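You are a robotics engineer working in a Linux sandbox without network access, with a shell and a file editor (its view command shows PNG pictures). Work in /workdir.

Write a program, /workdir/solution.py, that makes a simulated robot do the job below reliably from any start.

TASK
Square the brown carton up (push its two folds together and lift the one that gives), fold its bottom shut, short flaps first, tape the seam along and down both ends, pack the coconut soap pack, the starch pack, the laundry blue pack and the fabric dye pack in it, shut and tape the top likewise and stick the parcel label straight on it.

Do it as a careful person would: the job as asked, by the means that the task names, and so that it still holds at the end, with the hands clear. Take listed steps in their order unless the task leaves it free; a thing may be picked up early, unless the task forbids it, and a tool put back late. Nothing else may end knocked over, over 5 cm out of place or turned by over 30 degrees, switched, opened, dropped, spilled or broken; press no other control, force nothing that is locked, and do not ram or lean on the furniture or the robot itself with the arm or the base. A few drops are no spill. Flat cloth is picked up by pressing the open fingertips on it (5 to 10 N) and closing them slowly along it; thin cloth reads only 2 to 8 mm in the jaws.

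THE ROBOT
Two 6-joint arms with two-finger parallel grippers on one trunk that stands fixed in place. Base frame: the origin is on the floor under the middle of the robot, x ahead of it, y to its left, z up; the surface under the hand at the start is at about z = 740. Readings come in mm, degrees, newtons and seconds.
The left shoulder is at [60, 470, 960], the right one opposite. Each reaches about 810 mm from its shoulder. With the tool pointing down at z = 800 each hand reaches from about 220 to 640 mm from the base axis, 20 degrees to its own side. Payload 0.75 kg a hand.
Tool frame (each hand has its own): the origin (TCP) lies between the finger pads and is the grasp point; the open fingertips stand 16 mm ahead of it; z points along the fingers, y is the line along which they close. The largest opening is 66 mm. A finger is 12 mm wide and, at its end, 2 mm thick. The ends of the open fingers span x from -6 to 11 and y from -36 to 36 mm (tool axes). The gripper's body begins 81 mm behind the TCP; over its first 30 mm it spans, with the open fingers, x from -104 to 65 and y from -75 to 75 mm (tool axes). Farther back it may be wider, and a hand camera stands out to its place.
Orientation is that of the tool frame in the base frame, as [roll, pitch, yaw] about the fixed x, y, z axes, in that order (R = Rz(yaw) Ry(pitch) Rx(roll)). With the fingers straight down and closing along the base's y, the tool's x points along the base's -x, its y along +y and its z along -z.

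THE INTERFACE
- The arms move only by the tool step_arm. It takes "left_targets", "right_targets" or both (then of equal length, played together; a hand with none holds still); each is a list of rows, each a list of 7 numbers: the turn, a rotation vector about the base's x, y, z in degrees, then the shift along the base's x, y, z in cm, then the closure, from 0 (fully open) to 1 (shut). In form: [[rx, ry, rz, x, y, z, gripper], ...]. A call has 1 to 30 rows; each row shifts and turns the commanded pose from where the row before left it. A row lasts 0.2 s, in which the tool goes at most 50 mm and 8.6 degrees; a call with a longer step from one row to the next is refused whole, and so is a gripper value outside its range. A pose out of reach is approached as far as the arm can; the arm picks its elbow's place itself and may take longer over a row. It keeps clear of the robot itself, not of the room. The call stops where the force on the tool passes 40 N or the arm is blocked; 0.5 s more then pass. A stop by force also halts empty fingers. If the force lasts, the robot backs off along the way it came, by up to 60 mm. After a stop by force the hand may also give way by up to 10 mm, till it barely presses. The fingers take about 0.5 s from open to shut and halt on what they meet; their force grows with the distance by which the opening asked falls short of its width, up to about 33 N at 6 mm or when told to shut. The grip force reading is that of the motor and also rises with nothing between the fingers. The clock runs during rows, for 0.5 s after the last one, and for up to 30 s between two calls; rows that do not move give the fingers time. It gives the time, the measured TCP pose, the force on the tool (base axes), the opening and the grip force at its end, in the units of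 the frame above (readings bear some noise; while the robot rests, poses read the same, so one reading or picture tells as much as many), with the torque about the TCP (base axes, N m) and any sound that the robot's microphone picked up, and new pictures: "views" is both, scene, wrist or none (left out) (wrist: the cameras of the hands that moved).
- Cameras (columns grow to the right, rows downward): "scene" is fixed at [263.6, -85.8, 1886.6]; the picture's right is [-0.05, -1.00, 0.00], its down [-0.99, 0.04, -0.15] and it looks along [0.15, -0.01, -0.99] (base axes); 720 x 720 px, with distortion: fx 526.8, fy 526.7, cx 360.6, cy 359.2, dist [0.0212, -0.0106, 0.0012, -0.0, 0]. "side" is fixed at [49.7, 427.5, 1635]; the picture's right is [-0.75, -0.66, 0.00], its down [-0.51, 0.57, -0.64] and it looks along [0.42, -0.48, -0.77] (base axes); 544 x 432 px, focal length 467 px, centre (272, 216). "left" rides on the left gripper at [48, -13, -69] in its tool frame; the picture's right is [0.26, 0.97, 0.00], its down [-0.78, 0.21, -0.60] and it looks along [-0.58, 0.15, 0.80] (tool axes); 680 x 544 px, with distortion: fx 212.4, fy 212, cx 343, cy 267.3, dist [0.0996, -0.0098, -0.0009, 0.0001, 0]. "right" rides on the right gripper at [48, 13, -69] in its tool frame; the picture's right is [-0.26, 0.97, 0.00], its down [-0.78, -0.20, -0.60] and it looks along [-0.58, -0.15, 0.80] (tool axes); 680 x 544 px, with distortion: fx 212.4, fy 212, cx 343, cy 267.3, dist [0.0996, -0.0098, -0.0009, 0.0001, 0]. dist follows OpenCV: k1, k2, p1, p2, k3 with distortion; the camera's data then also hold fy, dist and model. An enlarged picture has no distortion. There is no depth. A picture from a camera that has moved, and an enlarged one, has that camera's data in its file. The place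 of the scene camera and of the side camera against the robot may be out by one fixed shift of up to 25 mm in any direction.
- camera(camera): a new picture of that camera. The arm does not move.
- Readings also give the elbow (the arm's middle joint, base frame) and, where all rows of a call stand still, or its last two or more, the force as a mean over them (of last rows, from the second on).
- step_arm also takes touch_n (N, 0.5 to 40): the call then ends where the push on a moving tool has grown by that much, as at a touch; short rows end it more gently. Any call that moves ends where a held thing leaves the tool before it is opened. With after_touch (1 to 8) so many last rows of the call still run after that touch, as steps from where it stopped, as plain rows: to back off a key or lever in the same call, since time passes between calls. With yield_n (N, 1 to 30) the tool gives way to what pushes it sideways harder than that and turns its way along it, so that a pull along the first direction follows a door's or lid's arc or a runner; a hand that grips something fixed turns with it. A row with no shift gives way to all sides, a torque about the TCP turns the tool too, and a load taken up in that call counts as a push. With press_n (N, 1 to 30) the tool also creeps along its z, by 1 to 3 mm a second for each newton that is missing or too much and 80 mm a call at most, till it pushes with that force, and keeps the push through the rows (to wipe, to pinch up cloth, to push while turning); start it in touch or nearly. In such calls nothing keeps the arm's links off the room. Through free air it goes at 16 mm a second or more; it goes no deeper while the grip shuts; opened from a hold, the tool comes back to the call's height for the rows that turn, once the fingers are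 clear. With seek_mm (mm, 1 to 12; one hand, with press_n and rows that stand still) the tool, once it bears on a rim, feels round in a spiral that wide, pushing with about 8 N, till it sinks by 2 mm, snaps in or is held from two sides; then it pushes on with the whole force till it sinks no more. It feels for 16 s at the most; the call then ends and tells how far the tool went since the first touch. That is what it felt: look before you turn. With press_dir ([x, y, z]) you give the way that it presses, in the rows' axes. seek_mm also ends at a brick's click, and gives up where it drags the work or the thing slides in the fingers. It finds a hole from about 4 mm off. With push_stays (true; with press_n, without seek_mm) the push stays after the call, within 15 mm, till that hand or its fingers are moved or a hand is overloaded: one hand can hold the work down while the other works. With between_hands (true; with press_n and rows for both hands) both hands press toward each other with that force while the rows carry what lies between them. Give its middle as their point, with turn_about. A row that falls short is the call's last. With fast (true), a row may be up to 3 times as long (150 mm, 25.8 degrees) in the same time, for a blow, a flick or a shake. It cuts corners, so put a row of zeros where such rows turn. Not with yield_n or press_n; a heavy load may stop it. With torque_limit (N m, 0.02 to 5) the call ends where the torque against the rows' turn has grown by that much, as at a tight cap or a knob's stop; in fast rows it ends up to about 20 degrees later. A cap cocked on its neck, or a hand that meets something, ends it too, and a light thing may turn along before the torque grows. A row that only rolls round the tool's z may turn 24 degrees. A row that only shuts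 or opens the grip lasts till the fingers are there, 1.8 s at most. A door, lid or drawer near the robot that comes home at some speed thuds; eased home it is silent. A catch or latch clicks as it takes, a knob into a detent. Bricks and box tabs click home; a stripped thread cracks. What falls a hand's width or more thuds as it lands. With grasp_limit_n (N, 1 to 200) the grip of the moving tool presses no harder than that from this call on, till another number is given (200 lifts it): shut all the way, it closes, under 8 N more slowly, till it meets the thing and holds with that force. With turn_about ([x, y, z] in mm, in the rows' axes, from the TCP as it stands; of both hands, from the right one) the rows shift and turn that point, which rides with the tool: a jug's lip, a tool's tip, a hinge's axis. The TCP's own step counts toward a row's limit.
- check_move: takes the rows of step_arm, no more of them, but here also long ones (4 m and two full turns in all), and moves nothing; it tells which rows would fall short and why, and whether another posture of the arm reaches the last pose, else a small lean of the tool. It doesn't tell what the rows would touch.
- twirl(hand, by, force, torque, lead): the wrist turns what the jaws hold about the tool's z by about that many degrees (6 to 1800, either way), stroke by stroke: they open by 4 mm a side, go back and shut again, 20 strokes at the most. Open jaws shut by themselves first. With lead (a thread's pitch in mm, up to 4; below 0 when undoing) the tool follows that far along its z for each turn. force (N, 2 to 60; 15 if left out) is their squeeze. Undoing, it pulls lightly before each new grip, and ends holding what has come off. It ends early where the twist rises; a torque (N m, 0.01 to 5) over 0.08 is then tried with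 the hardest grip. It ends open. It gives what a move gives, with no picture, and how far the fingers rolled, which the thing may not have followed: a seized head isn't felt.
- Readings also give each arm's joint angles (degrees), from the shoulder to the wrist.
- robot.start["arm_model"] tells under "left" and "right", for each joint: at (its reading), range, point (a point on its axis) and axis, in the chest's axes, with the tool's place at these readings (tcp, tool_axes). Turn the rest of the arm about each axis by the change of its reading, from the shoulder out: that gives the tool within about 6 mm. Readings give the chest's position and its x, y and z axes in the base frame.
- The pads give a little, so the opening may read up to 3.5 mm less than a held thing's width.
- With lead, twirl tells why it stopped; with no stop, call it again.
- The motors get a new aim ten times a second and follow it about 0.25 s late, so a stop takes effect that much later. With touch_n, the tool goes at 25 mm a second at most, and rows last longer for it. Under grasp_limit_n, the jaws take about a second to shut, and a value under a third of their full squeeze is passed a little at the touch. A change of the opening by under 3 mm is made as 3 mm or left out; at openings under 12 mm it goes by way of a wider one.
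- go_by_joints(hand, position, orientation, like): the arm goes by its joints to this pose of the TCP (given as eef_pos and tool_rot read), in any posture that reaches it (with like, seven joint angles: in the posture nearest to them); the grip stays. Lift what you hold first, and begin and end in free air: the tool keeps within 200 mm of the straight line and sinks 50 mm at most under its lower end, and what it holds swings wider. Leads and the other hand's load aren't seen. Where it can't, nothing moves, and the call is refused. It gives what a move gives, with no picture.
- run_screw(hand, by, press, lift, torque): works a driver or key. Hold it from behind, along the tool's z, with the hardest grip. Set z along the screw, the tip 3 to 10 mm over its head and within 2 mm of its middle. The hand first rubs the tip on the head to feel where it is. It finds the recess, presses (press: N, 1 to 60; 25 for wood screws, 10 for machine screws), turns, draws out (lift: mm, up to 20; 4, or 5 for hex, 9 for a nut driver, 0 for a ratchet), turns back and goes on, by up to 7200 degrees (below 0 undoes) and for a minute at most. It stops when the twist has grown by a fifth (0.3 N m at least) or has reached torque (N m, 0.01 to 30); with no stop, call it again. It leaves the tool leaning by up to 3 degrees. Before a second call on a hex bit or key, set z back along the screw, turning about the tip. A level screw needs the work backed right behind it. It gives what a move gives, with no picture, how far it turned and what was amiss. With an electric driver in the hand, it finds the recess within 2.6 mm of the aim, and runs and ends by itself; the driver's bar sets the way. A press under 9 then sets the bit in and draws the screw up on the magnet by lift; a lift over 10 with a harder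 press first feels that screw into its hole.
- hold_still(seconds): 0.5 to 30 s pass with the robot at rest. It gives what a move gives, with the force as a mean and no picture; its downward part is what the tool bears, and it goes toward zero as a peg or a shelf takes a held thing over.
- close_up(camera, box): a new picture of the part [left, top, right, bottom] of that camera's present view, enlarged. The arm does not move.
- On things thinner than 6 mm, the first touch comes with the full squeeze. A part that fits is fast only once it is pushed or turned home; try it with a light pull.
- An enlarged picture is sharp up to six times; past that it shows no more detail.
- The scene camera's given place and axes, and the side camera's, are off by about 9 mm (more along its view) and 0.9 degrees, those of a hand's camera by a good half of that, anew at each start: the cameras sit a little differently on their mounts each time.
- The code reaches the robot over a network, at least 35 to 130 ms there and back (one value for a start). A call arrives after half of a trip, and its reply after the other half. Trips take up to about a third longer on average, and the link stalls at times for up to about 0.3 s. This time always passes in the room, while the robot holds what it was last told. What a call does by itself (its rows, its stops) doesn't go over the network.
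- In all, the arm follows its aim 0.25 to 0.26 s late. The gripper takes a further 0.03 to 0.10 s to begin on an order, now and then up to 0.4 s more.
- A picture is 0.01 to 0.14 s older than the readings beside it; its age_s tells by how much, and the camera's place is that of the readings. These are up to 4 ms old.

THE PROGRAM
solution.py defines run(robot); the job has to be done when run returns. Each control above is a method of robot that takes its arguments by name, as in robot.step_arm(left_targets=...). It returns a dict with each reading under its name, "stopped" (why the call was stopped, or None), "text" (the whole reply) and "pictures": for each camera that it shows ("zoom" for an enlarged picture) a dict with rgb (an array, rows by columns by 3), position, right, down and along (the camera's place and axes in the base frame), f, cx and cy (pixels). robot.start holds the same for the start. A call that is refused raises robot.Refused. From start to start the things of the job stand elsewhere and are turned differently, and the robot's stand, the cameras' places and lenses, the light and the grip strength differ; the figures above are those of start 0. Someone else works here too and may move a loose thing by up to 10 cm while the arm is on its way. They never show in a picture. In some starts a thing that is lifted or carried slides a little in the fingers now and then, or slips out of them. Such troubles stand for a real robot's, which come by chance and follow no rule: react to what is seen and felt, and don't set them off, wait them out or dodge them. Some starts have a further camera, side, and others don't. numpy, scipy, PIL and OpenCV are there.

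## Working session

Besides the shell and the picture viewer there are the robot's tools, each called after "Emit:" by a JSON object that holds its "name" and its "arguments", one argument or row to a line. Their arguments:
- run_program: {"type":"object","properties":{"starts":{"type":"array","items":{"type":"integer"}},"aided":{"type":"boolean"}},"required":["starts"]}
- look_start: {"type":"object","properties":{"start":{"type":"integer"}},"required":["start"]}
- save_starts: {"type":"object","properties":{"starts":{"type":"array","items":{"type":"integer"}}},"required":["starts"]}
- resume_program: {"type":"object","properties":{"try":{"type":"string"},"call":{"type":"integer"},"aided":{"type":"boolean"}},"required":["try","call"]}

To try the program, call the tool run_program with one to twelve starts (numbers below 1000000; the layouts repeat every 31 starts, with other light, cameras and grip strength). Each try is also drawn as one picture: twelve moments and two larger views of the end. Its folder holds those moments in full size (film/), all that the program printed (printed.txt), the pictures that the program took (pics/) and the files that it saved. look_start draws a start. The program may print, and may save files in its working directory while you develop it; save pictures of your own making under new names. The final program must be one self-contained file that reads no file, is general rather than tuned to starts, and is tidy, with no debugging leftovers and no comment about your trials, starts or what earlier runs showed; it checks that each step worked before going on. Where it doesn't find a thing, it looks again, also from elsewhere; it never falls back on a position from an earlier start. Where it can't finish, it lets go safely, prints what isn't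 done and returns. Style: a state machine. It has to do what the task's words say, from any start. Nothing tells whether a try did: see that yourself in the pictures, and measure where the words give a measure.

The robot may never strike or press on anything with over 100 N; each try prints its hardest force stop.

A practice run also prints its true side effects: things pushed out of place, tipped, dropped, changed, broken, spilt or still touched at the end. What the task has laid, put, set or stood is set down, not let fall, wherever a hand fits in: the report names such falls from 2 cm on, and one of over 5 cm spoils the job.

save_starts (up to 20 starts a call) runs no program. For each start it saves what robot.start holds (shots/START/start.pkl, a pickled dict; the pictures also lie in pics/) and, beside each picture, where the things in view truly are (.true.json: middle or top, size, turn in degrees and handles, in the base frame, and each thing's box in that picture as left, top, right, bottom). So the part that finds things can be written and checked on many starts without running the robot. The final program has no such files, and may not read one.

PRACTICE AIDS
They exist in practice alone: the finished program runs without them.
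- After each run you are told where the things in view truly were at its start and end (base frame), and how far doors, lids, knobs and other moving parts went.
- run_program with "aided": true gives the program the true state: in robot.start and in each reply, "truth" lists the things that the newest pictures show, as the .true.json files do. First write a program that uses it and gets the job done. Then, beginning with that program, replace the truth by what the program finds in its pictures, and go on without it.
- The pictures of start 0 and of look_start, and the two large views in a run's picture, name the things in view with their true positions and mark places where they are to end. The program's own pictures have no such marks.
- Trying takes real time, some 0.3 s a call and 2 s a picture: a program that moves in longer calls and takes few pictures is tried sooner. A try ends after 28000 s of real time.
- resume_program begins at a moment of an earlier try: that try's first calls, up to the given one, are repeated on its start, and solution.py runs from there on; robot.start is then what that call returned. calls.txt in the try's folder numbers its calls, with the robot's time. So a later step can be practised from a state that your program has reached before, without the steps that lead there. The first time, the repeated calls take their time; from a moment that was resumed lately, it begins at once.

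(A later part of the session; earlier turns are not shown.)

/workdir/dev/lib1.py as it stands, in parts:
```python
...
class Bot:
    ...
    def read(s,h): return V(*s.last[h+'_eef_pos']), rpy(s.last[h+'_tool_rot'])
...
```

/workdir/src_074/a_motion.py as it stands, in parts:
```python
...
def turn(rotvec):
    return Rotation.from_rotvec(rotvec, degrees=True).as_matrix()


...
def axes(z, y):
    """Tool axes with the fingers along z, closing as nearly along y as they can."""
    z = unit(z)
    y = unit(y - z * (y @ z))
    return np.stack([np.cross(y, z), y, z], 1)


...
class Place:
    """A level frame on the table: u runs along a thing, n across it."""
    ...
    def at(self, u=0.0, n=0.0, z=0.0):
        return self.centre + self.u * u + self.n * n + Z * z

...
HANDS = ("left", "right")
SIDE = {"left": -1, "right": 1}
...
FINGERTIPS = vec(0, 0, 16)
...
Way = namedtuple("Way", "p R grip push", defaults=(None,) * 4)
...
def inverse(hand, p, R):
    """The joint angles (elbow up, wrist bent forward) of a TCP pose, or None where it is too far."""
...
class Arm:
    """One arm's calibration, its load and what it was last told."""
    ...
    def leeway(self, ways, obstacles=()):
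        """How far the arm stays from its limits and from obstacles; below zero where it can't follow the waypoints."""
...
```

```bash
cd /workdir && sed -n 560,1070p src/d_job.py; cat src/e_machine.py
```

```text
        body, arm, places = self.body, self.body.arms["right"], (self.gun_home, self.gun_aside)
        body.grip("right", 0.25)
        G = self.find_gun()
        if arm.leeway(self.lifting(G)) < 0:
            self.gun_home, self.gun_aside = places
            self.slide_gun(self.gun_aside)
        body.swing({"right": self.lifting(self.seen["tape gun"].place)[0]._replace(grip=0.25)})
        _, flat, *raised, lifted = self.lifting(self.confirm("tape gun", "right"))
        self.take_handle(flat, 12)
        self.gun_axes = np.stack([vec(cos(GUN_ANGLE), 0, sin(GUN_ANGLE)), -Y, vec(sin(GUN_ANGLE), 0, -cos(GUN_ANGLE))], 1)
        arm.weight, arm.weight_at = GUN_WEIGHT * 0.75, ZERO
        body.move({"right": raised}, 10)
        body.grip("right", 1.0, grasp_limit_n=200)
        arm.weight, arm.weight_at = GUN_WEIGHT, self.gun_axes @ (GUN_BALANCE - GUN_GRIP)
        body.move({"right": lifted}, 14)
        self.check_gun()
        return self.hold_flaps

    def carries_gun(self):
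        return self.body.holds("right") and self.body.arms["right"].weight > 0

    def measure_gun(self):
        """Measures how the gun sits in the fingers and makes its roller the working point; False if it isn't seen."""
        arm = self.body.arms["right"]
        hold = self.body.holds("right") and self.eyes.gun_in_hand(self.gun_axes)
        if hold:
            handle, self.gun_axes = hold
            arm.point = handle + self.gun_axes @ GUN_ROLLER
            arm.load = [cylinder(handle + self.gun_axes @ vec(x, y, 0), self.gun_axes, r + 14, 34) for x, y, r in GUN_DISCS]
        return bool(hold)

    def check_gun(self):
        if not self.measure_gun():
            raise Trouble("the tape gun does not sit in the fingers")

    def roller(self, u, z, tilt, push=ZERO, twist=0):
        """The roller's middle over the seam, z above the shut flaps, the handle tilted toward the far end.

        The gun gives in the jaws before its roller bears on a wall, so the hand may twist on about its grip.
        It also leans a little across the seam, so that the load swings it against the hand's body and not away.
        """
        K = self.carton
        upright = np.stack([-Z, K.u, -K.n], 1) @ pitch(2 + tilt / 21)
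        gun, hand = (turn(-K.n * angle) @ upright for angle in (tilt, tilt + twist))
        p = K.at(u, 0, SEAM_HEIGHT[self.face] + z) + (hand - gun) @ (GUN_ROLLER - GUN_GRIP)
        return Way(p, hand @ self.gun_axes.T, None, push)

    def on_wall(self, end, z, tilt, out=0):
        """The roller pressed on the near (1) or the far (-1) end wall."""
        return self.roller(end * (ROLLING + out), z + self.droop, tilt, -end * self.carton.u * 4.5, -end * self.twist)

    def roll_wall(self, end, start, stop):
        """Rolls along an end wall, and again with more pressure unless the tape is heard to unroll."""
        body, tilt = self.body, WALL_TILT[end]
        for attempt, twist in enumerate(WALL_TWIST[end] + vec(0, 3, 5)):
            self.twist = self.droop = 0
            if attempt:
                body.move({"right": self.roller(end * (ROLLING + 14), start, tilt)}, 4)
            self.measure_gun()
            landing = [self.roller(end * (ROLLING + 14), start, tilt), self.on_wall(end, start, tilt)]
            self.twist = twist
            body.move({"right": [*landing, self.on_wall(end, start, tilt)]}, 4)
            self.droop = np.clip(-4 - body.miss("right")[2], 0, 8)
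            body.sounds = []
            body.move({"right": self.on_wall(end, stop, tilt)}, 3)
            if "rip" in body.sounds and body.miss("right")[2] < 12:
                return True
        return False

    def hold_flaps(self):
        """Presses both long flaps down with the open left hand."""
        body = self.body
        K = self.carton
        top = SEAM_HEIGHT[self.face]
        R = leaning(K.n, (-K.u, 45))
        body.swing({"left": Way(K.at(-40, 0, top + 100), R, 0.15)})
        self.confirm("carton", "scene", "left")
        body.move({"left": [Way(K.at(5, 0, top + 65)), Way(K.at(5, 0, top + 47))]}, 12)
        body.settle("left")
        body.move({"left": [Way(K.at(5, 0, top + 27), push=-Z * 8), Way(K.at(5, 0, top + 4), R, 0.5, -Z * 20)]}, 5)
        return self.start_tape

    def start_tape(self):
        """Rolls the tape up the near end."""
        body, roller, depth, tilt = self.body, self.roller, TAPE_DOWN[self.face][0], WALL_TILT[1]
        body.swing({"right": roller(ROLLING + 35, 25, 6)})
        self.check_gun()
        body.move({"right": [roller(ROLLING + 22, -15, 0), roller(ROLLING + 14, -depth, tilt)]}, 15)
        body.settle("right", within=2)
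        if not self.roll_wall(1, -depth, -10):
            raise Trouble("the tape did not take hold")
        return self.round_edge

    def round_edge(self):
        """Rolls up over the near edge and along the first part of the seam."""
        body, roller = self.body, self.roller
        body.move({"right": [self.on_wall(1, 10, WALL_TILT[1]), roller(110, 24, 0), roller(92, 22, 0)]}, 4)
        body.sounds = []
        body.move({"right": [roller(92, 12, 0, -Z * 14), roller(58, 12, 10, -Z * 14)]}, 4)
        if set(body.sounds) & {"rip", "snap"} != {"rip"}:
            raise Trouble("the tape did not come round the edge")
        return self.shift_hold

    def shift_hold(self):
        """Moves the left hand off the seam, while the roller keeps the flaps down."""
        body, K, top = self.body, self.carton, SEAM_HEIGHT[self.face]
        self.nudge({"left": Z * 18}, 6)
        body.move({"left": [Way(K.at(-20, 10, top + 35), grip=1.0),
                            Way(K.at(-50, 58, top + 25), leaning(K.n, (K.n, 42), (-K.u, 20)))]}, 12)
        self.track_carton()
        body.move({"left": [Way(self.carton.at(-50, 58, top + 3)), Way(push=-Z * 22)]}, 6)
        return self.tape_seam

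    def tape_seam(self):
        """Rolls the rest of the seam, up to the far edge."""
        body = self.body
        body.sounds = []
        body.move({"right": self.roller(-94, 12, 10, -Z * 14)}, 8)
        behind = np.clip(body.miss("right") @ self.carton.u, 0, 10)
        self.track_carton()
        body.move({"right": self.roller(-102 - behind, 12, 10, -Z * 14)}, 4)
        return self.tape_far_end

    def tape_far_end(self):
        """Carries the tape over the far edge and rolls it down the wall."""
        body, roller, tilt = self.body, self.roller, WALL_TILT[-1]
        body.move({"right": [roller(-ROLLING - 10, 17, 20), roller(-ROLLING - 20, 0, 50), roller(-ROLLING - 14, -23, tilt)]}, 6, 5)
        self.strip_whole = set(body.sounds) & {"rip", "snap"} == {"rip"}
        self.roll_wall(-1, -23, -TAPE_DOWN[self.face][1])
        return self.cut_tape

    def cut_tape(self):
        """Tips the blade into the tape."""
        body, depth = self.body, TAPE_DOWN[self.face][1]
        for rise, tilt in ((3, 52), (3, 45), (3, 40), (3, 35), (4, 30), (7, 25), (12, 20)):
            if "snap" not in body.sounds:
                blade = max(0, 25 * cos(tilt) - 10 * sin(tilt) - ROLLER_RADIUS)
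                body.move({"right": self.on_wall(-1, rise - depth, tilt, blade)}, 3, 3)
        return self.clear_seam

    def clear_seam(self):
        body, K, roller = self.body, self.carton, self.roller
        body.move({"right": [roller(-ROLLING - 33, -35, 38), roller(-ROLLING - 45, 0, 25), roller(-ROLLING - 20, 50, 5)]}, 14)
        self.nudge({"left": Z * 30})
        self.nudge({"left": Z * 60 + K.n * 30 - K.u * 40}, 25)
        self.park("left")
        body.move({"right": roller(ROLLING + 30, 35, 8)})
        if not self.strip_whole or "snap" not in body.sounds:
            raise Trouble("the tape was not laid and cut in one piece")
        self.done.add(f"tape the {self.face}")
        return self.lay_gun_down

    def lift_gun_clear(self):
        """Takes the gun off the carton from wherever its roller is, and the left hand after it."""
        body, K, top = self.body, self.carton, SEAM_HEIGHT[self.face]
        p, R = body.aim("right")
        if Block(K, 400, 240, top + 40).distance(p[None]) < 0:
            (u, _, z), nose = K.local(p) - Z * top, R @ self.gun_axes[:, 0]
            u += 25 * np.sign(u) * (z < 5)
            body.move({"right": [self.roller(u, z + 10, min(38, atan2(nose @ K.u, -nose[2]))), self.roller(u, 60, 5)]}, 12)
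            self.withdraw("left")
            self.park("left")
            body.move({"right": self.roller(ROLLING + 30, 60, 8)})
        else:
            self.withdraw("right", "left")
            self.park("left")

    def near_home(self, within):
        """The gun's place on the way from where it belongs to where it was slid aside."""
        way = self.gun_aside.centre - self.gun_home.centre
        return self.gun_home.shifted(way * min(1, within / (np.linalg.norm(way) + 1)))

    def gun_rest(self):
        """The gun stays aside while the carton stands bottom up; then it goes as near home as the carton allows."""
        if self.face == "bottom":
            return self.gun_aside
        return min(map(self.near_home, (0, 7, 14, 21, 28)), key=lambda G: crowding(self.carton, "top", G))

    def lay_gun_down(self):
        body, arm = self.body, self.body.arms["right"]
        arm.point = FINGERTIPS
        above, flat, *raised, lifted = self.lifting(self.gun_rest())
        body.swing({"right": lifted})
        body.move({"right": raised[-1]}, 10)
        arm.unload()
        body.move({"right": [*raised[-2::-1], Way(flat.p - Z * 2, flat.R)]}, 10)
        body.grip("right", 0.25, grasp_limit_n=200)
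        body.move({"right": above}, 15)
        return self.tidy_gun

    def tidy_gun(self):
        def near(G, goal, distance):
            return G.moved(GUN_BALANCE[0]).near(goal.moved(GUN_BALANCE[0]), distance, 18)

        rest = self.gun_rest()
        if not near(self.find_gun(), rest, 28 if rest.near(self.gun_home, 10, 5) else 14):
            self.slide_gun(rest)
        if near(self.seen["tape gun"].place, self.gun_home, 45):
            self.done.add("put the tape gun back")
        return self.check_seam

    def check_seam(self):
        """Makes sure that the flaps lie shut, that the gap between them shows nowhere and that both ends are taped."""
        top = SEAM_HEIGHT[self.face]
        seen = self.find_carton(standing(self.face, 90, 90, 12), standing(self.face, 88, 53, 12))
        if f"tape the {self.face}" not in self.done:
            return self.fetch_gun
        if seen.shape[1::2].min() < 75 or self.eyes.bare_seam(seen.place, top) or not self.tape_shows(top - 34, *HANDS):
            self.done.remove(f"tape the {self.face}")
            raise Trouble("the tape does not cover the seam and both ends")
        return self.turn_over if self.face == "bottom" else self.fetch_label

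    # ---- turning it over and packing it

    def turn_over(self):
        """Squeezes the carton by its long walls; the open left hand rolls it about a corner of the right fingers."""
        body = self.body
        K, S, aloft = self.carton, self.choose_station("top", self.near_home(28)), Place(375, -10, -28)
        balance, wall = 96, WIDTH / 2 + CARD

        def hold(P, z, lean, roll, gap=0.0, push=18):
            aim = -P.n * sin(lean) - Z * cos(lean)
            left = Way(P.at(0, wall + gap + 8.5 * cos(lean), z), axes(aim, turn(P.n * roll) @ -P.u), 0.45, -P.n * push)
            right = Way(P.at(0, -wall - gap - 2, z), leaning(P.n, (-P.n, 52), (P.u, 35)) @ yaw(-20), 1.0, P.n * push)
            return left, right

        def both(poses, *pace):
            body.move(dict(zip(HANDS, map(list, zip(*poses)))), *pace)

        def rolled(way):
            return [hold(aloft, 205, 90, way * a) for a in (0, 60, 120, 180)]

        body.arms["left"].point, body.arms["right"].point = FINGERTIPS + X * 2.5, FINGER_CORNER
        way = body.choose((1, -1), lambda way: {"left": [pose[0] for pose in rolled(way)]})
        body.swing(dict(zip(HANDS, hold(K, 215, 60, 0, 30, 0))))
        self.confirm("carton", "scene", *HANDS)
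        both([hold(K, balance, 60, 0, 14, 0)], 15)
        body.settle(*HANDS)
        both([hold(K, balance, 60, 0, 0, 0), hold(K, balance, 60, 0)], 4)
        both([hold(K, balance + 40, 60, 0)], 12)
        if (body.miss("right") - body.miss("left")) @ K.n > 25:
            raise Trouble("the carton is not between the hands")
        both([hold(K, 195, 70, 0), *rolled(way)], 12, 6)
        self.face, self.station = "top", S
        rest = SEAM_HEIGHT["bottom"] - balance
        both([hold(S, 150, 72, 180), hold(S, rest + 15, 66, 180)], 12, 5)
        both([hold(S, rest - 2, 66, 180), hold(S, rest - 2, 66, 180, 0, 0), hold(S, rest, 66, 180, 14, 0)], 4)
        both([hold(S, 215, 55, 180, 30, 0)], 15)
        for arm in body.arms.values():
            arm.unload()
        return self.check_turn

    def check_turn(self):
        """The carton's outline is the same either way up, so the tape at the foot of an end wall has to tell."""
        self.find_carton(standing("top", 0, 0, 3), near=self.station)
        if not self.tape_shows(32, "left"):
            self.face = "bottom"
            raise Trouble("the carton did not turn over")
        return self.spread_flaps

    def spread_flaps(self):
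        """Bends the long flaps outward, to make room for the hand."""
        body, K = self.body, self.carton

        def both(poses, step):
            body.move({hand: [self.at_long_flap(K, hand, *pose) for pose in poses] for hand in HANDS}, step)

        body.swing({hand: self.at_long_flap(K, hand, 0, 110, -30) for hand in HANDS})
        self.confirm("carton", "scene", *HANDS)
        both([(0, 62, -24)], 14)
        body.settle(*HANDS, within=2.5)
        both([(0, 60, -11), (-10, 60, -10, -2), (-20, 60, -8, -3), (-35, 58, -6, -5), (-50, 58, -5, -6), (-65, 58, -4, -7)], 5)
        body.wait(3)
        both([(-45, 60, -6, -2), (-25, 62, -14), (-10, 115, -20)], 12)
        if self.find_carton(standing("top", 0, SPREAD["top"]), standing("top", 0, -10, 12)).shape[1::2].max() > -22:
            raise Trouble("a long flap did not stay spread")
        return self.fetch_pack

    def next_pack(self):
        return next((name for name in PACKS if f"pack the {name}" not in self.done), None)

    def fetch_pack(self):
        """Takes the next pack from wherever it lies."""
        body, K, name = self.body, self.carton, self.next_pack()
        try:
            P = self.find_from_above("left", lying_pack(name), self.seen[name].place, (130, 130), range(-90, 90, 10))
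        except Trouble:
            P = self.find_from_above("left", lying_pack(name), K.moved(0, 40), (260, 260), range(-90, 90, 10))
        (_, width, height), lean = PACKS[name][0], PACKING[name][2]
        toward = unit((P.centre - SHOULDER["left"]) * [1, 1, 0])
        obstacles = [Block(K, 227, 250, 180)]
        if Block(K, LENGTH, WIDTH, 100).distance(P.centre[None]) < 0:
            obstacles = [wall for side in (1, -1) for wall in (Block(K.moved(side * (LENGTH / 2 + 50)), 100, 300, 175),
                                                               Block(K.moved(0, side * (WIDTH / 2 + 50)), 300, 100, 105))]

        def plan(option):
            roll, more, facing, pull = option
            F = Place(*P.centre[:2], P.heading + facing)
            R = turn(F.u * roll) @ leaning(F.n, (-F.u, lean + more))
            tip = F.at(0, 0, TRAY_FLOOR + height - PACK_BITE)
            above = tip + Z * 40 - R[:, 2] * 30
            return {"left": [Way(p, R) for p in (above + Z * 140 - toward * pull, above + Z * 60 - toward * pull / 2, above, tip)]}

        option = body.choose(product((0, 8, -8, 16, -16), (0, 8, -8, 14), (0, 180), (0, 80, 130)), plan, 6, obstacles)
        high, over, _, _ = plan(option)["left"]
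        body.swing({"left": high._replace(grip=0.0)})
        body.move({"left": over})
        P = self.confirm(name, "left")
        *lifted, at = plan(option)["left"]
        body.move({"left": [lifted[-1], at]}, 14)
        body.settle("left")
        if abs(body.grip("left", 1.0) - width) > 6:
            body.grip("left", 0.0)
            raise Trouble(f"the {name} is not in the fingers")
        body.move({"left": lifted[::-1]}, 14)
        return self.stow_pack

    def stow_pack(self):
        body, K, name = self.body, self.carton, self.next_pack()
        (length, width, height), (u, n, lean) = PACKS[name][0], PACKING[name]
        roll, low = 12 * np.sign(n), FLOOR + height - PACK_BITE + 10

        def inside(u, n, z, lean, roll=0):
            return Way(K.at(u, n, z), turn(K.u * roll) @ leaning(K.n, (-K.u, lean)))

        def plan(lean):
            return {"left": [inside(-40, 0, 240, 25), inside(-12, 0, 140, max(lean, 10)),
                             inside((u - 12) / 2, n / 3, 95, lean, roll / 3), inside(u, n * 0.85, low + 25, lean, roll)]}

        lean = body.choose([lean + more for more in (0, 4, 8, 12)], plan)
        outside, entry = inside(-140, 40, 250, 25), plan(lean)["left"]
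        body.swing({"left": outside})
        self.confirm("carton", "scene", "right")
        body.move({"left": entry[:2]}, 16)
        body.settle("left", within=2)
        body.move({"left": [*entry[2:], inside(u, n - 4 * np.sign(n), low, lean, roll)]}, 8)
        body.grip("left", 1 - (width + 8) / FULL_OPENING)
        body.move({"left": [*entry[::-1], outside]}, 16)
        slot = self.find_carton(standing("top", 0, SPREAD["top"])).place.moved(u, n)
        spots = np.mgrid[-length / 3:length / 3:9j, -width / 3:width / 3:5j, FLOOR + height:200:200].T[0]
        if self.eyes.look(["scene"], slot.centre, 200)[0].evidence(BROWN, slot.placed(spots)).mean() > 0.3:
            raise Trouble(f"the {name} is not in its place in the carton")
        self.done.add(f"pack the {name}")
        return self.fetch_pack if self.next_pack() else self.fold_short_flaps

    # ---- the label

    def at_label(self, F, u, z, dip, grip=None):
        """The right fingertips on a label that points along F.u and slopes down by dip."""
        askew = self.label_hold[0]
        along, normal = F.u * cos(dip) - Z * sin(dip), F.u * sin(dip) + Z * cos(dip)
        return Way(F.at(u, 0, z), axes(along * cos(askew) + F.n * sin(askew), normal), grip)

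    def label_place(self):
        """Along the seam on the left flap, pointing so that the hand comes from the right."""
        return self.carton.moved(0, LABEL_ASIDE, 0 if self.label_hold[0] > 0 else 180)

    def label_ways(self, F):
        """Brings the label's far end down on the carton and lowers the near end round it."""
        top, free, steeper = SEAM_HEIGHT["top"], LABEL[0] - LABEL_BITE, (abs(self.label_hold[0]) - 30) / 3
        arc = [self.at_label(F, LABEL[0] / 2 - free * cos(slope), top + 3 + free * sin(slope), dip + steeper)
               for slope, dip in ((48, 38), (36, 36), (24, 34), (13, 33), (5, 32))]
        return [Way(arc[0].p + Z * 50, arc[0].R), *arc]

    def fetch_label(self):
        body = self.body
        L = self.find_label()
        bite, shelf = LABEL_BITE - LABEL[0] / 2, FEEDER[2]
        between = Way(vec(400, -280, 1050), leaning(-X))

        def plan(option):
            self.label_hold = option
            dip = option[1]
            poses = ((bite - 32, shelf + 80, dip, 0.55), (bite - 30, shelf + 12, dip), (bite, shelf, dip),
                     (bite - 12, shelf + 35, dip), (bite - 15, shelf + 150, dip))
            return {"right": [*[self.at_label(L, *pose) for pose in poses], between, *self.label_ways(self.label_place())]}

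        option = body.choose([(askew, dip) for dip in (35, 42) for askew in (30, 40, -30, -40, 48, -48)], plan, 4)
        body.swing({"right": plan(option)["right"][0]})
        L = self.confirm("label", "scene", "right")
        before, at, *lifted = plan(option)["right"][1:5]
        body.move({"right": before}, 12)
        body.settle("right")
        body.move({"right": at}, 6)
        body.settle("right")
        body.grip("right", 1.0)
        body.move({"right": lifted}, 8)
        body.swing({"right": between})
        return self.lay_label

    def lay_label(self):
        """Allows for how the label sits in the fingers, lays it down and pins it with the left hand before letting go."""
        body, K, F, top = self.body, self.carton, self.label_place(), SEAM_HEIGHT["top"]
        body.swing({"right": self.label_ways(F)[0]})
        self.confirm("carton", "scene", "left")
        tips = body.pose("right")[0]
        T = Place(*tips[:2], F.heading)
        held = self.find([held_label(tips[2] - TABLE, 45)], T, (20, 20), range(-24, 25, 6),
                         lambda attempt: self.from_aside(attempt, ["left"]))
        twist, bite = wrap(held.place.heading - T.heading) * cos(held.shape[0]), LABEL[0] / 2 - LABEL_BITE
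        above, *arc = self.label_ways(F.moved(-bite, 0, -twist).moved(bite, -T.local(held.place.centre)[1]))
        body.move({"right": above})
        body.swing({"left": Way(F.at(35, 0, top + 90) + K.n * 50, leaning(K.u, (K.n, 36), (-K.u, 5)), 1.0)})
        body.move({"right": arc[0]}, 10)
        body.settle("right")
        self.label_down = True
        body.move({"right": arc[1:]}, 6)
        body.move({"left": [Way(F.at(30, 0, top + 30) + K.n * 5), Way(F.at(30, 0, top + 1)), Way(push=-Z * 10)]}, 8)
        body.move({"left": Way(F.at(0, 0, top + 1))}, 6)
        body.grip("right", 0.75)
        body.move({"right": [Way(arc[-1].p - F.u * 28 + Z * 6), Way(arc[-1].p - F.u * 45 + Z * 90)]}, 6)
        self.nudge({"left": Z * 50})
        self.park("right")
        return self.press_label

    def press_label(self):
        body = self.body
        F, top = self.carton.moved(0, LABEL_ASIDE), SEAM_HEIGHT["top"]
        R = leaning(F.n, (-F.u, 28))
        body.swing({"left": Way(F.at(0, 0, top + 50), R, 0.2)})
        for u, grip in ((0, 0.2), (44, 0.2), (44, 0.8), (-44, 0.8), (-44, 0.2)):
            body.move({"left": [Way(F.at(u, 0, top + 20), grip=grip), Way(F.at(u, 0, top + 3)), Way(push=-Z * 12),
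                                Way(push=ZERO), Way(F.at(u, 0, top + 20))]}, 10)
        self.nudge({"left": Z * 60})
        K = self.find_carton(standing("top", 90, 90, 3)).place
        L = self.find([flat_label(top)], self.label_place(), (50, 50), range(-24, 25, 6), self.from_aside).place
        corners = np.abs(K.local(upright_box(L, (*LABEL, 0), 0, WHITE)[0][1])).max(0)
        if abs(wrap(L.heading - K.heading, 180)) > 8 or corners[0] > END_WALL or corners[1] > WIDTH / 2 + 2 * CARD:
            print("The label is on the carton, but not straight on its top.")
        else:
            self.done.add("stick the label on")
        return None

    # ---- after a trouble

    def recover(self, failed):
        """Takes the hands out of the work, looks at how things stand and gives the state to go on from."""
        body = self.body
        if self.carries_gun():
            self.lift_gun_clear()
            return self.lay_gun_down
        if failed == self.stow_pack and body.holds("left"):
            self.withdraw("left")
            self.find_carton(self.seen["carton"].thing, hands=["right"])
            return failed
        if failed == self.lay_label and not self.label_down:
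            return self.recover_label()
        self.release(failed)
        if failed in (self.make_room, self.square, self.stand_up):
            seen = self.find_carton(lying(FLAT, 0.2), lying(20), lying(50), lying(83), standing("bottom", 0, 0, 3))
            if len(seen.shape) == 1 and seen.shape[0] < 70:
                return self.size_up
            self.done.add("square the carton up")
            return self.stand_up if len(seen.shape) == 1 else self.fold_short_flaps
        if failed in (self.fold_short_flaps, self.fold_long_flaps):
            seen = self.find_carton(*[standing(self.face, short, long, 15) for short, long
                                      in ((85, SPREAD[self.face]), (85, 0), (88, 53), (45, SPREAD[self.face]), (0, SPREAD[self.face]))])
            return self.fold_long_flaps if seen.shape[1::2].max() > 30 else self.fold_short_flaps
        if self.gun_handled or failed in (self.fetch_gun, self.check_seam):
            return self.tidy_gun
        if failed in (self.turn_over, self.check_turn):
            if self.face == "top":
                return self.check_turn
            self.find_carton(standing("bottom", 90, 90, 3))
            return self.turn_over
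        if failed == self.spread_flaps:
            self.find_carton(standing("top", 0, 0, 12), standing("top", 0, SPREAD["top"], 12))
        elif self.done:
            self.find_carton(self.seen["carton"].thing)
        return {self.stow_pack: self.fetch_pack, self.lay_label: self.press_label}.get(failed, failed)

    def recover_label(self):
        """Keeps the fingers shut on the label, unless it is seen to be on the feeder still."""
        self.withdraw("right", "left")
        self.find_carton(self.seen["carton"].thing)
        try:
            self.find_label()
        except Trouble:
            return self.lay_label
        return self.fetch_label

    def release(self, failed):
        """Sets down what is being carried, lets go and takes the hands clear."""
        body = self.body
        if failed == self.turn_over and body.arms["left"].point[0]:
            self.set_down(*HANDS)
            across = unit(body.aim("left")[0] - body.aim("right")[0])
            self.nudge({"left": across * 15, "right": -across * 15})
        for hand in HANDS:
            if body.arms[hand].grip == 1 and body.opening(hand) > 2 and failed != self.fetch_label:
                self.set_down(hand)
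        self.let_go(*HANDS)

    def give_up(self, failed):
        """Leaves the work as it is, with the tape gun back on the table and the hands clear."""
        for _ in range(4):
            try:
                if self.carries_gun():
                    self.lift_gun_clear()
                    self.lay_gun_down()
                self.release(failed)
                self.park(*HANDS)
                return
            except Trouble as trouble:
                print(f"While letting go: {trouble}.")


def work(job, state):
    """Runs the states; after a trouble it recovers and goes on, up to three times for each state of a step."""
    troubles, failed = Counter(), None
    while state:
        try:
            state, failed = job.recover(failed) if failed else state(), None
        except Trouble as trouble:
            print(f"{state.__name__}: {trouble}.")
            key, failed = (state.__name__, job.face, job.next_pack()), state
            troubles[key] += 1
            if troubles[key] > 3:
                return job.give_up(failed)


def run(robot):
    job = Job(robot)
    work(job, job.get_ready)
    undone = [step for step in STEPS if step not in job.done]
    print(f"Not done: {'; '.join(undone)}." if undone else "The parcel is packed, taped and labelled.")
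```

```bash
cd /workdir && cat src/c_eyes.py; cat v/t1.py; cat dev/x5.py
```

```text
# ------------------------------------------------------------------ the things

LENGTH, WIDTH, CARD, FLAP = 220.0, 150.0, 3.5, 76.5     # the carton between its creases, its card, a flap
LONG_WALL, SHORT_WALL = 101.0, 93.0                     # the walls' heights
END_WALL = LENGTH / 2 + CARD                            # its outer face, from the carton's middle
FLAT = 2.0                                              # the angle between the walls of the flat carton
MIDDLE = {"bottom": 127.0, "top": 52.3}                 # of the walls above the table, with that face up
GUN_ROLL, GUN_ROLLER, GUN_HEIGHT = vec(129.5, 27.3, 0), vec(235, -33, 0), 29.3
PACKS = {"coconut soap pack": ((95, 52, 36), GREEN), "starch pack": ((90, 50, 34), YELLOW),
         "laundry blue pack": ((70, 46, 30), BLUE), "fabric dye pack": ((80, 48, 28), RED)}
TRAY, TRAY_FLOOR = (265, 190, 10), 4.5
LABEL, LABEL_BITE = (114.0, 76.0), 12.0                 # and how far in from its end it is pinched
FEEDER, FEEDER_AHEAD = (120, 118, 75), 27.0             # and how far its middle is beyond the label's

Thing = namedtuple("Thing", "name model usual spread height gaps doubt", defaults=(1, 1.2))
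Thing.__doc__ = """What to look for: model(place, shape) gives its parts, and shape lies within about spread of usual.

Its colour shows at about height, with gaps up to that wide; a sighting may leave its place in that much doubt."""


class Sighting(namedtuple("Sighting", "thing place shape doubt support")):
    """Where a thing was seen, how uncertain that is, and the share of its outline in view that agrees."""

    def sure(self):
        return self.support > 0.55 and self.doubt < self.thing.doubt


def carton(origin, frame, skew, upper=(0, 0, 0, 0), lower=0):
    """The carton's walls and flaps; origin is the middle of a long wall's inner face, the frame's z the tube's axis."""
    u, n, w = frame.T
    across = (u * cos(skew) + n * sin(skew)) * WIDTH
    hinges = [origin - u * LENGTH / 2, origin + u * LENGTH / 2, origin + u * LENGTH / 2 + across, origin - u * LENGTH / 2 + across]
    parts = []
    for a, b, height, angle in zip(hinges, hinges[1:] + hinges[:1], (LONG_WALL, SHORT_WALL) * 2, upper):
        along = unit(b - a)
        inward = n * (along @ u) - u * (along @ n)
        parts.append(cuboid(a - w * height / 2, b - a, w * height, -inward * CARD))
        for end, fold in ((w, angle), (-w, lower)):
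            reach, normal = end * cos(fold) + inward * sin(fold), end * sin(fold) - inward * cos(fold)
            root = a + along * 2.5 + end * height / 2 - (inward + normal) * CARD / 2
            parts.append(cuboid(root, b - a - along * 5, reach * FLAP, normal * CARD))
    return [(BROWN, part) for part in parts]


def lying_carton(K, skew, lift=0.0, tilt=ZERO):
    return carton(K.at(z=CARD + lift), turn(tilt) @ np.stack([K.u, Z, K.n], 1), skew)


def standing_carton(K, face, skew, flaps):
    """The flaps' angles go round from the long one on the -n side."""
    origin = K.at(-cos(skew) * WIDTH / 2, -sin(skew) * WIDTH / 2, MIDDLE[face])
    return carton(origin, yaw(K.heading), skew, flaps, 90 if face == "top" else 0)


def tape_gun(origin, frame):
    """Its handle, roll and hub; origin is in the handle, the frame's x runs to the nose and its z along the roll's axis."""
    handle = cuboid(origin + frame @ vec(-58, -9.7, -14.5), *(frame * [127, 19.4, 29]).T)
    middle = origin + frame @ GUN_ROLL
    return [(BLUE, handle), (BROWN, cylinder(middle, frame, 53.4, 24.6)),
            (BLUE, cylinder(middle + frame[:, 2] * 24.4, frame, 36.8, 0.1))]


def upright_box(P, size, foot, colour):
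    return [(colour, cuboid(P.at(-size[0] / 2, -size[1] / 2, foot), P.u * size[0], P.n * size[1], Z * size[2]))]


def lying(skew, spread=10):
    return Thing("carton", lambda K, shape: lying_carton(K, *shape), [skew], [spread], 10 + 75 * sin(skew))


def standing(face, short, long, spread=6):
    """The carton with that face up and its upper flaps folded in by about these angles."""
    loose = face == "bottom" and short < 45
    return Thing("carton", lambda K, shape: standing_carton(K, face, shape[0], shape[1:]),
                 [90, long, short, long, short], [6 if loose else 1.5, *[spread] * 4], MIDDLE[face] + 20)


def lying_pack(name):
    size, colour = PACKS[name]
    return Thing(name, lambda P, shape: upright_box(P, np.subtract(size, [2.5, 1.5, 0]), TRAY_FLOOR, colour), [], [], size[2], 45)


def held_label(height, slope):
    """The label hanging from fingertips at that height; its shape is its slope and its bank."""
    def model(P, shape):
        along, across, normal = (yaw(P.heading) @ pitch(shape[0]) @ turn(X * shape[1])).T
        corner = P.at(z=height) - along * LABEL_BITE - across * LABEL[1] / 2
        return [(WHITE, cuboid(corner, along * LABEL[0], across * LABEL[1], normal * 0.2))]

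    return Thing("label", model, [slope, 0], [6, 8], height - 40, doubt=2.5)


def flat_label(height):
    return Thing("label", lambda P, shape: upright_box(P, (*LABEL, 0.2), height, WHITE), [], [], height)


LYING_GUN = Thing("tape gun", lambda G, shape: tape_gun(G.at(z=GUN_HEIGHT), yaw(G.heading)), [], [], 45)


def arm_parts(arm, q, opening):
    """Convex bodies that cover an arm: its fingers, then its hand, links and load."""
    elbow, wrist, R, _ = links(arm.hand, q + arm.offset)
    elbow, wrist = elbow + arm.shift, wrist + arm.shift
    tcp = wrist + R[:, 2] * HAND
    rims = [(-10, 15, 6, 20), (-20, 24, 30, -30), (-30, 34, 46, -81)]
    fingers = [tcp + np.array([(x, side * (opening / 2 + y), z) for back, front, thick, z in rims
                               for x in (back, front) for y in (-3, thick)]) @ R.T for side in (1, -1)]
    ball = np.concatenate([np.eye(3), -np.eye(3), (CORNERS - 0.5) * 1.2]) * 58
    return fingers, [tcp + HULL @ R.T * 1.12, np.concatenate([wrist + ball, elbow + ball]),
                     np.concatenate([elbow + ball, SHOULDER[arm.hand] + ball]),
                     np.concatenate([wrist + ball, tcp - R[:, 2] * 130 + ball]), *[tcp + part @ R.T for part in arm.load]]


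def axes_of(picture):
    return Rotation.from_matrix(np.stack([picture["right"], picture["down"], picture["along"]], 1)).as_matrix()


class Eyes:
    """The cameras, their calibration against the arms, and the finding of things."""

    def __init__(self, body):
        self.body = body
        pictures = body.reading["pictures"]
        self.scene = pictures["scene"]
        self.scene_error = np.zeros(6)
        self.lenses, self.greys = {}, {}
        for hand in HANDS:
            R = Rotation.from_euler("xyz", body.reading[hand + "_tool_rot"], degrees=True).as_matrix()
            self.lenses[hand] = R.T @ (pictures[hand]["position"] - body.reading[hand + "_eef_pos"]), R.T @ axes_of(pictures[hand])
        self.greys = {camera: self.view(camera, pictures[camera]).table_grey() for camera in ("scene", *HANDS)}
        self.overview = self.view("scene", self.scene)

    def camera_place(self, camera, q):
        if camera == "scene":
            return self.scene["position"] + self.scene_error[3:], turn(self.scene_error[:3]) @ axes_of(self.scene)
        arm, (position, axes_) = self.body.arms[camera], self.lenses[camera]
        p, R = forward(camera, q + arm.offset)
        return p + arm.shift + R @ (position + arm.mount[3:]), R @ turn(arm.mount[:3]) @ axes_

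    def view(self, camera, picture):
        body = self.body
        q = None if camera == "scene" else body.joints(camera)
        view = View(camera, picture, *self.camera_place(camera, q))
        view.joints = q
        loaded = camera in HANDS and body.arms[camera].weight      # then the load is in front of the other arm
        for hand in [camera] if loaded else HANDS:
            fingers, rest = arm_parts(body.arms[hand], body.joints(hand), body.opening(hand))
            for part in fingers + (rest[1:3] if hand == camera else rest):
                view.hide(part)
        view.grey = self.greys.get(camera, view.grey)
        return view

    def look(self, cameras, target, extent):
        """New views; that of the scene camera is enlarged to show extent mm round the target."""
        views = []
        for camera in cameras:
            if camera == "scene":
                size = np.array(self.overview.rgb.shape[1::-1])
                half = min(self.scene["f"] * extent / np.linalg.norm(target - self.overview.position), size.min() / 2)
                middle = np.clip(self.overview.project(target), half, size - half)
                reply = self.body.call("close_up", camera=camera, box=[int(v) for v in (*middle - half, *middle + half)])
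                views.append(self.view(camera, reply["pictures"]["zoom"]))
            else:
                views.append(self.view(camera, self.body.call("camera", camera=camera)["pictures"][camera]))
        return views

    def refine(self, views, thing, place, shape, reaches=(24, 14, 8, 5, 4)):
        found = fit(views, lambda x: thing.model(Place(*x[:3]), x[3:]), [*place.centre[:2], place.heading, *shape],
                    [30, 30, 12, *thing.spread], reaches, 6 if thing.name == "carton" else 3)
        return Sighting(thing, Place(*found.values[:3]), found.values[3:], found.doubt[:3].max(), found.support)

    def locate(self, views, things, near, reach, turns):
        """The best sighting of one of these things within reach of near and turned from it by about one of turns."""
        sightings = []
        for thing in things:
            places = search(views, lambda P: thing.model(P, thing.usual), near, reach, turns, thing.height, gaps=thing.gaps)
            while places:
                sightings.append(self.refine(views, thing, places[0], thing.usual))
                if sightings[-1].support > 0.85 and sightings[-1].sure():
                    return sightings[-1]
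                places = [P for P in places if abs(wrap(P.heading - places[0].heading, 180)) > 30]
        return max(sightings, key=lambda sighting: np.nan_to_num(sighting.support))

    def gun_in_hand(self, before):
        """The gun's handle and axes in the right tool's frame, where its axes were before; None if it isn't there."""
        p, R = self.body.pose("right")
        tcp, views = p - R @ self.body.arms["right"].point, self.look(["right"], p, 0)

        def held(along, up, swung, prised=0, rolled=0, aside=0):
            """It slides and swings between the pads; the other ways to move are the jaws' give, which doesn't last."""
            frame = pitch(swung) @ before @ yaw(prised) @ turn(X * rolled)
            return frame @ (vec(along, aside, up) - GUN_GRIP), frame

        def model(values):
            handle, frame = held(*values)
            return tape_gun(tcp + R @ handle, R @ frame)

        found = fit(views, model, np.zeros(6), [8, 8, 6, 3, 1.5, 1], (24, 16, 10, 6, 4, 3), 3)
        return held(*found.values[:3]) if found.support > 0.5 else None

    def bare_seam(self, K, height):
        """Whether the gap between the shut flaps shows anywhere as a dark line."""
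        view = self.look(["scene"], K.at(z=height), 150)[0]
        pixels = view.project(K.placed(np.moveaxis(np.mgrid[-102:102, -24:25, height:height + 1], 0, -1)[:, :, 0]))
        light = sample(view.rgb, pixels).sum(2).reshape(17, 12, -1).mean(1)
        dip = 1 - light / np.maximum(cv2.morphologyEx(light, cv2.MORPH_CLOSE, np.ones((1, 11))), 1)
        clear = sample(view.free, pixels).reshape(17, -1).min(1) > 0.99
        return (dip[clear, 8:-8] > 0.1).any()

    def taped(self, view, K, end, height):
        """Whether tape shows on an end wall at that height, by its colour against the bare card on either side."""
        across, up = np.meshgrid(np.arange(-56, 57, 2.0), height + np.arange(-4, 5, 2.0))
        pixels = view.project(K.placed(np.stack([np.full_like(up, end * END_WALL), across, up], -1)))
        colours = np.log(sample(view.rgb, pixels) + 8)
        left, strip, right = (np.median(colours[np.abs(across - middle) <= 12], 0) for middle in (-44, 0, 44))
        return np.linalg.norm(strip - (left + right) / 2) > 0.08

    def sight_flat(self, view, K, close=False):
        """The flat carton's edges in one picture, close to K or wherever the camera's error puts them; None if unclear."""
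        if not close:
            K = search([view], lambda K: lying_carton(K, FLAT), K, 70, range(-9, 10, 3), 10, 4)[0]
        found = fit([view], lambda x: lying_carton(Place(*x[:3]), FLAT, x[3], vec(*x[4:], 0)),
                    [*K.centre[:2], K.heading, 0, 0, 0], [30, 30, 6, 15, 4, 4], (30, 20, 12, 8, 5, 3)[2 * close:])
        return found.edges[0] if found.support > (0.6 if close else 0.7) else None

    def calibrate(self, K, views):
        """Learns how the arms and cameras sit from the clearest views of the flat carton, then from all that agree."""
        edges = [e for e in (self.sight_flat(view, K) for view in views) if e]
        for least in (2, 5):
            cameras = [e.view.camera for e in edges]
            if "scene" not in cameras or min(map(cameras.count, HANDS)) < least:
                raise Trouble("the cameras did not see enough of the carton")
            left_over, K = self.adjust(K, views, edges)
            edges = [e for e in (self.sight_flat(view, K, True) for view in views) if e]
        if left_over > 1.2:
            raise Trouble("the cameras do not agree on the carton")
        self.overview = self.view("scene", self.scene)
        return K

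    def adjust(self, K, views, edges):
        """Fits the arms' offsets and the cameras' places to the flat carton's edges; gives the misfit left, in mm."""
        arms = [self.body.arms[hand] for hand in HANDS]
        spread = vec(*[*[1.5] * 3, *[3] * 3, 10, 10, 3, *[0.5] * 3, *[3] * 3, 0.5] * 2, *[0.7] * 3, *[15] * 3, 0.5, 40, 40, 5)

        def errors(scaled):
            x = scaled * spread
            for arm, own in zip(arms, (x[:16], x[16:32])):
                arm.offset, arm.shift, arm.mount = own[:6], own[6:9], own[9:15]
            self.scene_error = x[32:38]
            blur = {"left": x[15], "right": x[31], "scene": x[38]}
            for view in views:
                view.position, view.axes = self.camera_place(view.camera, view.joints)
            halo = np.concatenate([blur[e.view.camera] * e.scale for e in edges])
            return misfit(edges, lying_carton(K.moved(*x[39:]), FLAT)) + halo

        def residuals(scaled, width):
            off = errors(scaled)
            return np.concatenate([off / np.sqrt(1 + np.abs(off) / width) / 3, scaled])

        scaled = np.zeros(len(spread))
        for width in (100, 1):
            scaled = least_squares(residuals, scaled, args=(width,), max_nfev=12, ftol=1e-3).x
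        return np.median(np.abs(errors(scaled))), K.moved(*(scaled * spread)[39:])
import glob
exec(''.join(open(f).read() for f in sorted(glob.glob('/workdir/src/*.py'))))
np.set_printoptions(precision=0,suppress=True,linewidth=160)
wall=78.5
def hold(P,z,lean,roll,sg,gap=0.):
    aim=-P.n*sin(lean)-Z*cos(lean)
    left=Way(P.at(0,wall+gap+8.5*cos(lean),z),axes(aim,turn(P.n*roll)@-P.u))
    slant=-0.55*P.u-0.78*Z; k=np.interp(lean,[66,90],[1,0])
    right=Way(P.at(0,-wall-gap-2*k,z),axes(P.n+slant*k,turn(P.n*roll)@slant*sg))
    return left,right
arms=[Arm(h) for h in HANDS]
for a in arms: a.point=FINGERTIPS+X*2.5
for K in (Place(385,-70,-42),Place(385,-35,-33)):
 for x,h in ((375,-28),(385,-18),(385,-8),(400,-12),(420,-15)):
  A=Place(x,-15,h); S=Place(385,-15,-31)
  for way in (1,-1):
   for sg in (1,-1):
    P=[hold(K,96,60,0,sg),hold(K,136,60,0,sg),hold(K,195,70,0,sg)]+[hold(A,205,90,way*a,sg) for a in (0,45,90,135,180)]+[hold(S,150,72,180,sg),hold(S,83,66,180,sg),hold(S,215,55,180,sg,30)]
    L=[a.leeway([p[i] for p in P]) for i,a in enumerate(arms)]
    if K.heading==-42 and (x,h)==(385,-18):
        print(K.heading,x,h,way,sg,np.round(L))
        if (x,h)==(385,-18):
          for p in P: print("    ",*[inverse(a.hand,w.p-w.R@a.point,w.R) for a,w in zip(arms,p)])
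class DevJob(Job): pass
for n in ('tape_far_end',): TRACE[n]=gunlog
def rolllog(job):
    s=job.body
    if s.aim('left')[0][2]<TABLE+92 or not s.arms['left'].push.any() or not s.truth: return
    e=job.eyes; e.keep=False; v=e.look(['scene'],vec(380,-20,900),230)[0]; e.keep=True; Image.fromarray(np.clip(v.rgb,0,255).astype('u1')).save(f'g{s.n:03d}.png')
    c,u,w,n,skew=s.frame(); L=lambda h:np.array([u,n,w])@(s.pose(h)[0]-c); R=s.pose('left')[1]
    log('  roll',round(atan2(u[2],w[2])),'l',L('left').round(),'r',L('right').round(),'y.n',round(57*R[:,1]@n,1),'y',round(atan2(R[:,1]@w,R[:,1]@u)))
TRACE['turn_over']=rolllog
def run(robot): drive(robot,STATE)
```

```bash
cd /workdir && cat > v/t2.py <<'EOF'
import glob
exec(''.join(open(f).read() for f in sorted(glob.glob('/workdir/src/*.py'))))
np.set_printoptions(precision=0,suppress=True,linewidth=160)
wall=78.5
def hold(P,z,tilt,roll,sg,way,gap=0.,sl=(0.55,0.78)):
    out=[]
    for hand,slant,s in (("left",-0.58*Z,1),("right",-sl[0]*P.u-sl[1]*Z,sg)):
        inward=P.n*SIDE[hand]
        R=axes(inward+slant*tilt,turn(P.n*roll*way)@np.cross(slant,inward)*s)
        out.append(Way(P.at(z=z)-inward*(wall+gap+8.5*abs(R[:,0]@inward)),R))
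    return out
arms=[Arm(h) for h in HANDS]
for a in arms: a.point=FINGERTIPS+X*2.5
for K in (Place(385,-70,-42),Place(385,-35,-33),Place(373,22,-27),Place(386,-42,-36),Place(380,-60,-30)):
  for A in (Place(385,-15,-18),):
   for S in (Place(385,-15,-31),Place(385,-50,-31),Place(385,15,-31)):
    for way,sg in ((-1,1),(-1,-1),(1,1),(1,-1)):
     h=lambda P,z,t,r,gap=0: hold(P,z,t,r,sg,way,gap)
     P=[h(K,215,1,0,30),h(K,96,1,0),h(K,136,1,0),h(K,195,.55,0)]+[h(A,205,0,a) for a in (0,45,90,135,180)]+[h(S,150,.75,180),h(S,83,1,180),h(S,215,1.2,180,30)]
     L=[a.leeway([p[i] for p in P]) for i,a in enumerate(arms)]
     if min(L)>-20: print(K.centre[:2],K.heading,S.centre[1],way,sg,np.round(L))
     if K.heading==-33 and S.centre[1]==-15 and way==-1:
        print(way,sg)
        for p in P: print("    ",*[inverse(a.hand,w.p-w.R@a.point,w.R) for a,w in zip(arms,p)], p[1].R[:,0].round(1)*10)
EOF
python3 v/t2.py
```

```text
[385. -35.] -33 -15.0 -1 1 [12. 24.]
-1 1
     [27. 46. 56. 59. 89. 76.] [ 33.  -0. 128.  78.  42. 113.] [7. 4. 6.]
     [30. 56. 62. 62. 79. 65.] [ 35.  22. 127. 104.  41.  81.] [7. 4. 6.]
     [30. 52. 62. 61. 81. 69.] [ 35.  16. 126.  96.  40.  92.] [7. 4. 6.]
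     [29. 50. 61. 72. 88. 69.] [ 38.   7. 135. 123.  40.  73.] [7. 1. 7.]
     [26. 41. 91. 96. 84. 47.] [ 37.  22. 134. 142.  70.  50.] [ 5. -2.  8.]
     [26. 41. 91. 96. 84.  2.] [ 37.  22. 133. 142.  70.   5.] [-2.  1. 10.]
     [ 26.  41.  91.  96.  84. -42.] [ 36.  22. 133. 142.  70. -40.] [-8.  3.  6.]
     [ 26.  41.  91.  96.  84. -87.] [ 36.  22. 133. 142.  70. -85.] [-9.  3. -2.]
     [  26.   41.   91.   96.   84. -132.] [  37.   21.  133.  142.   70. -129.] [-5.  2. -8.]
     [  28.   48.   69.   68.   82. -117.] [ 38.  16. 127. 109.  40. -98.] [-7. -3. -7.]
     [  29.   53.   70.   63.   76. -120.] [ 37.  26. 122. 103.  41. -98.] [-7. -4. -6.]
     [  27.   40.   64.   55.   86. -104.] [ 34.   4. 119.  67.  47. -56.] [-7. -5. -5.]
-1 -1
     [27. 46. 56. 59. 89. 76.] [ 33.   0. 127.  77.  42. -66.] [-7. -4. -6.]
     [30. 56. 62. 62. 79. 65.] [ 35.  22. 126. 103.  41. -97.] [-7. -4. -6.]
     [30. 52. 62. 61. 81. 69.] [ 35.  16. 125.  95.  40. -86.] [-7. -4. -6.]
     [29. 50. 61. 72. 88. 69.] [  38.    7.  134.  122.   40. -106.] [-7. -1. -7.]
     [26. 41. 91. 96. 84. 47.] [  37.   21.  133.  142.   70. -129.] [-5.  2. -8.]
     [26. 41. 91. 96. 84.  2.] [  37.   21.  134.  142.   69. -175.] [  2.  -1. -10.]
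     [ 26.  41.  91.  96.  84. -42.] [ 37.  21. 134. 142.  70. 140.] [ 8. -3. -6.]
     [ 26.  41.  91.  96.  84. -87.] [ 37.  21. 134. 143.  70.  95.] [ 9. -3.  2.]
     [  26.   41.   91.   96.   84. -132.] [ 37.  22. 134. 142.  70.  50.] [ 5. -2.  8.]
     [  28.   48.   69.   68.   82. -117.] [ 38.  16. 128. 111.  40.  80.] [7. 3. 7.]
     [  29.   53.   70.   63.   76. -120.] [ 37.  27. 123. 104.  41.  81.] [7. 4. 6.]
     [  27.   40.   64.   55.   86. -104.] [ 34.   4. 120.  68.  46. 123.] [7. 5. 5.]
[385. -35.] -33 -50.0 -1 1 [12. 24.]
[385. -35.] -33 15.0 -1 1 [12. 24.]
[373.  22.] -27 -15.0 -1 1 [15. 26.]
[373.  22.] -27 -50.0 -1 1 [12. 26.]
[373.  22.] -27 15.0 -1 1 [18. 26.]
[386. -42.] -36 -15.0 -1 1 [ 8. 21.]
[386. -42.] -36 -50.0 -1 1 [ 8. 21.]
[386. -42.] -36 15.0 -1 1 [ 8. 21.]
[380. -60.] -30 -15.0 -1 1 [13. 23.]
[380. -60.] -30 -50.0 -1 1 [12. 23.]
[380. -60.] -30 15.0 -1 1 [13. 23.]
```

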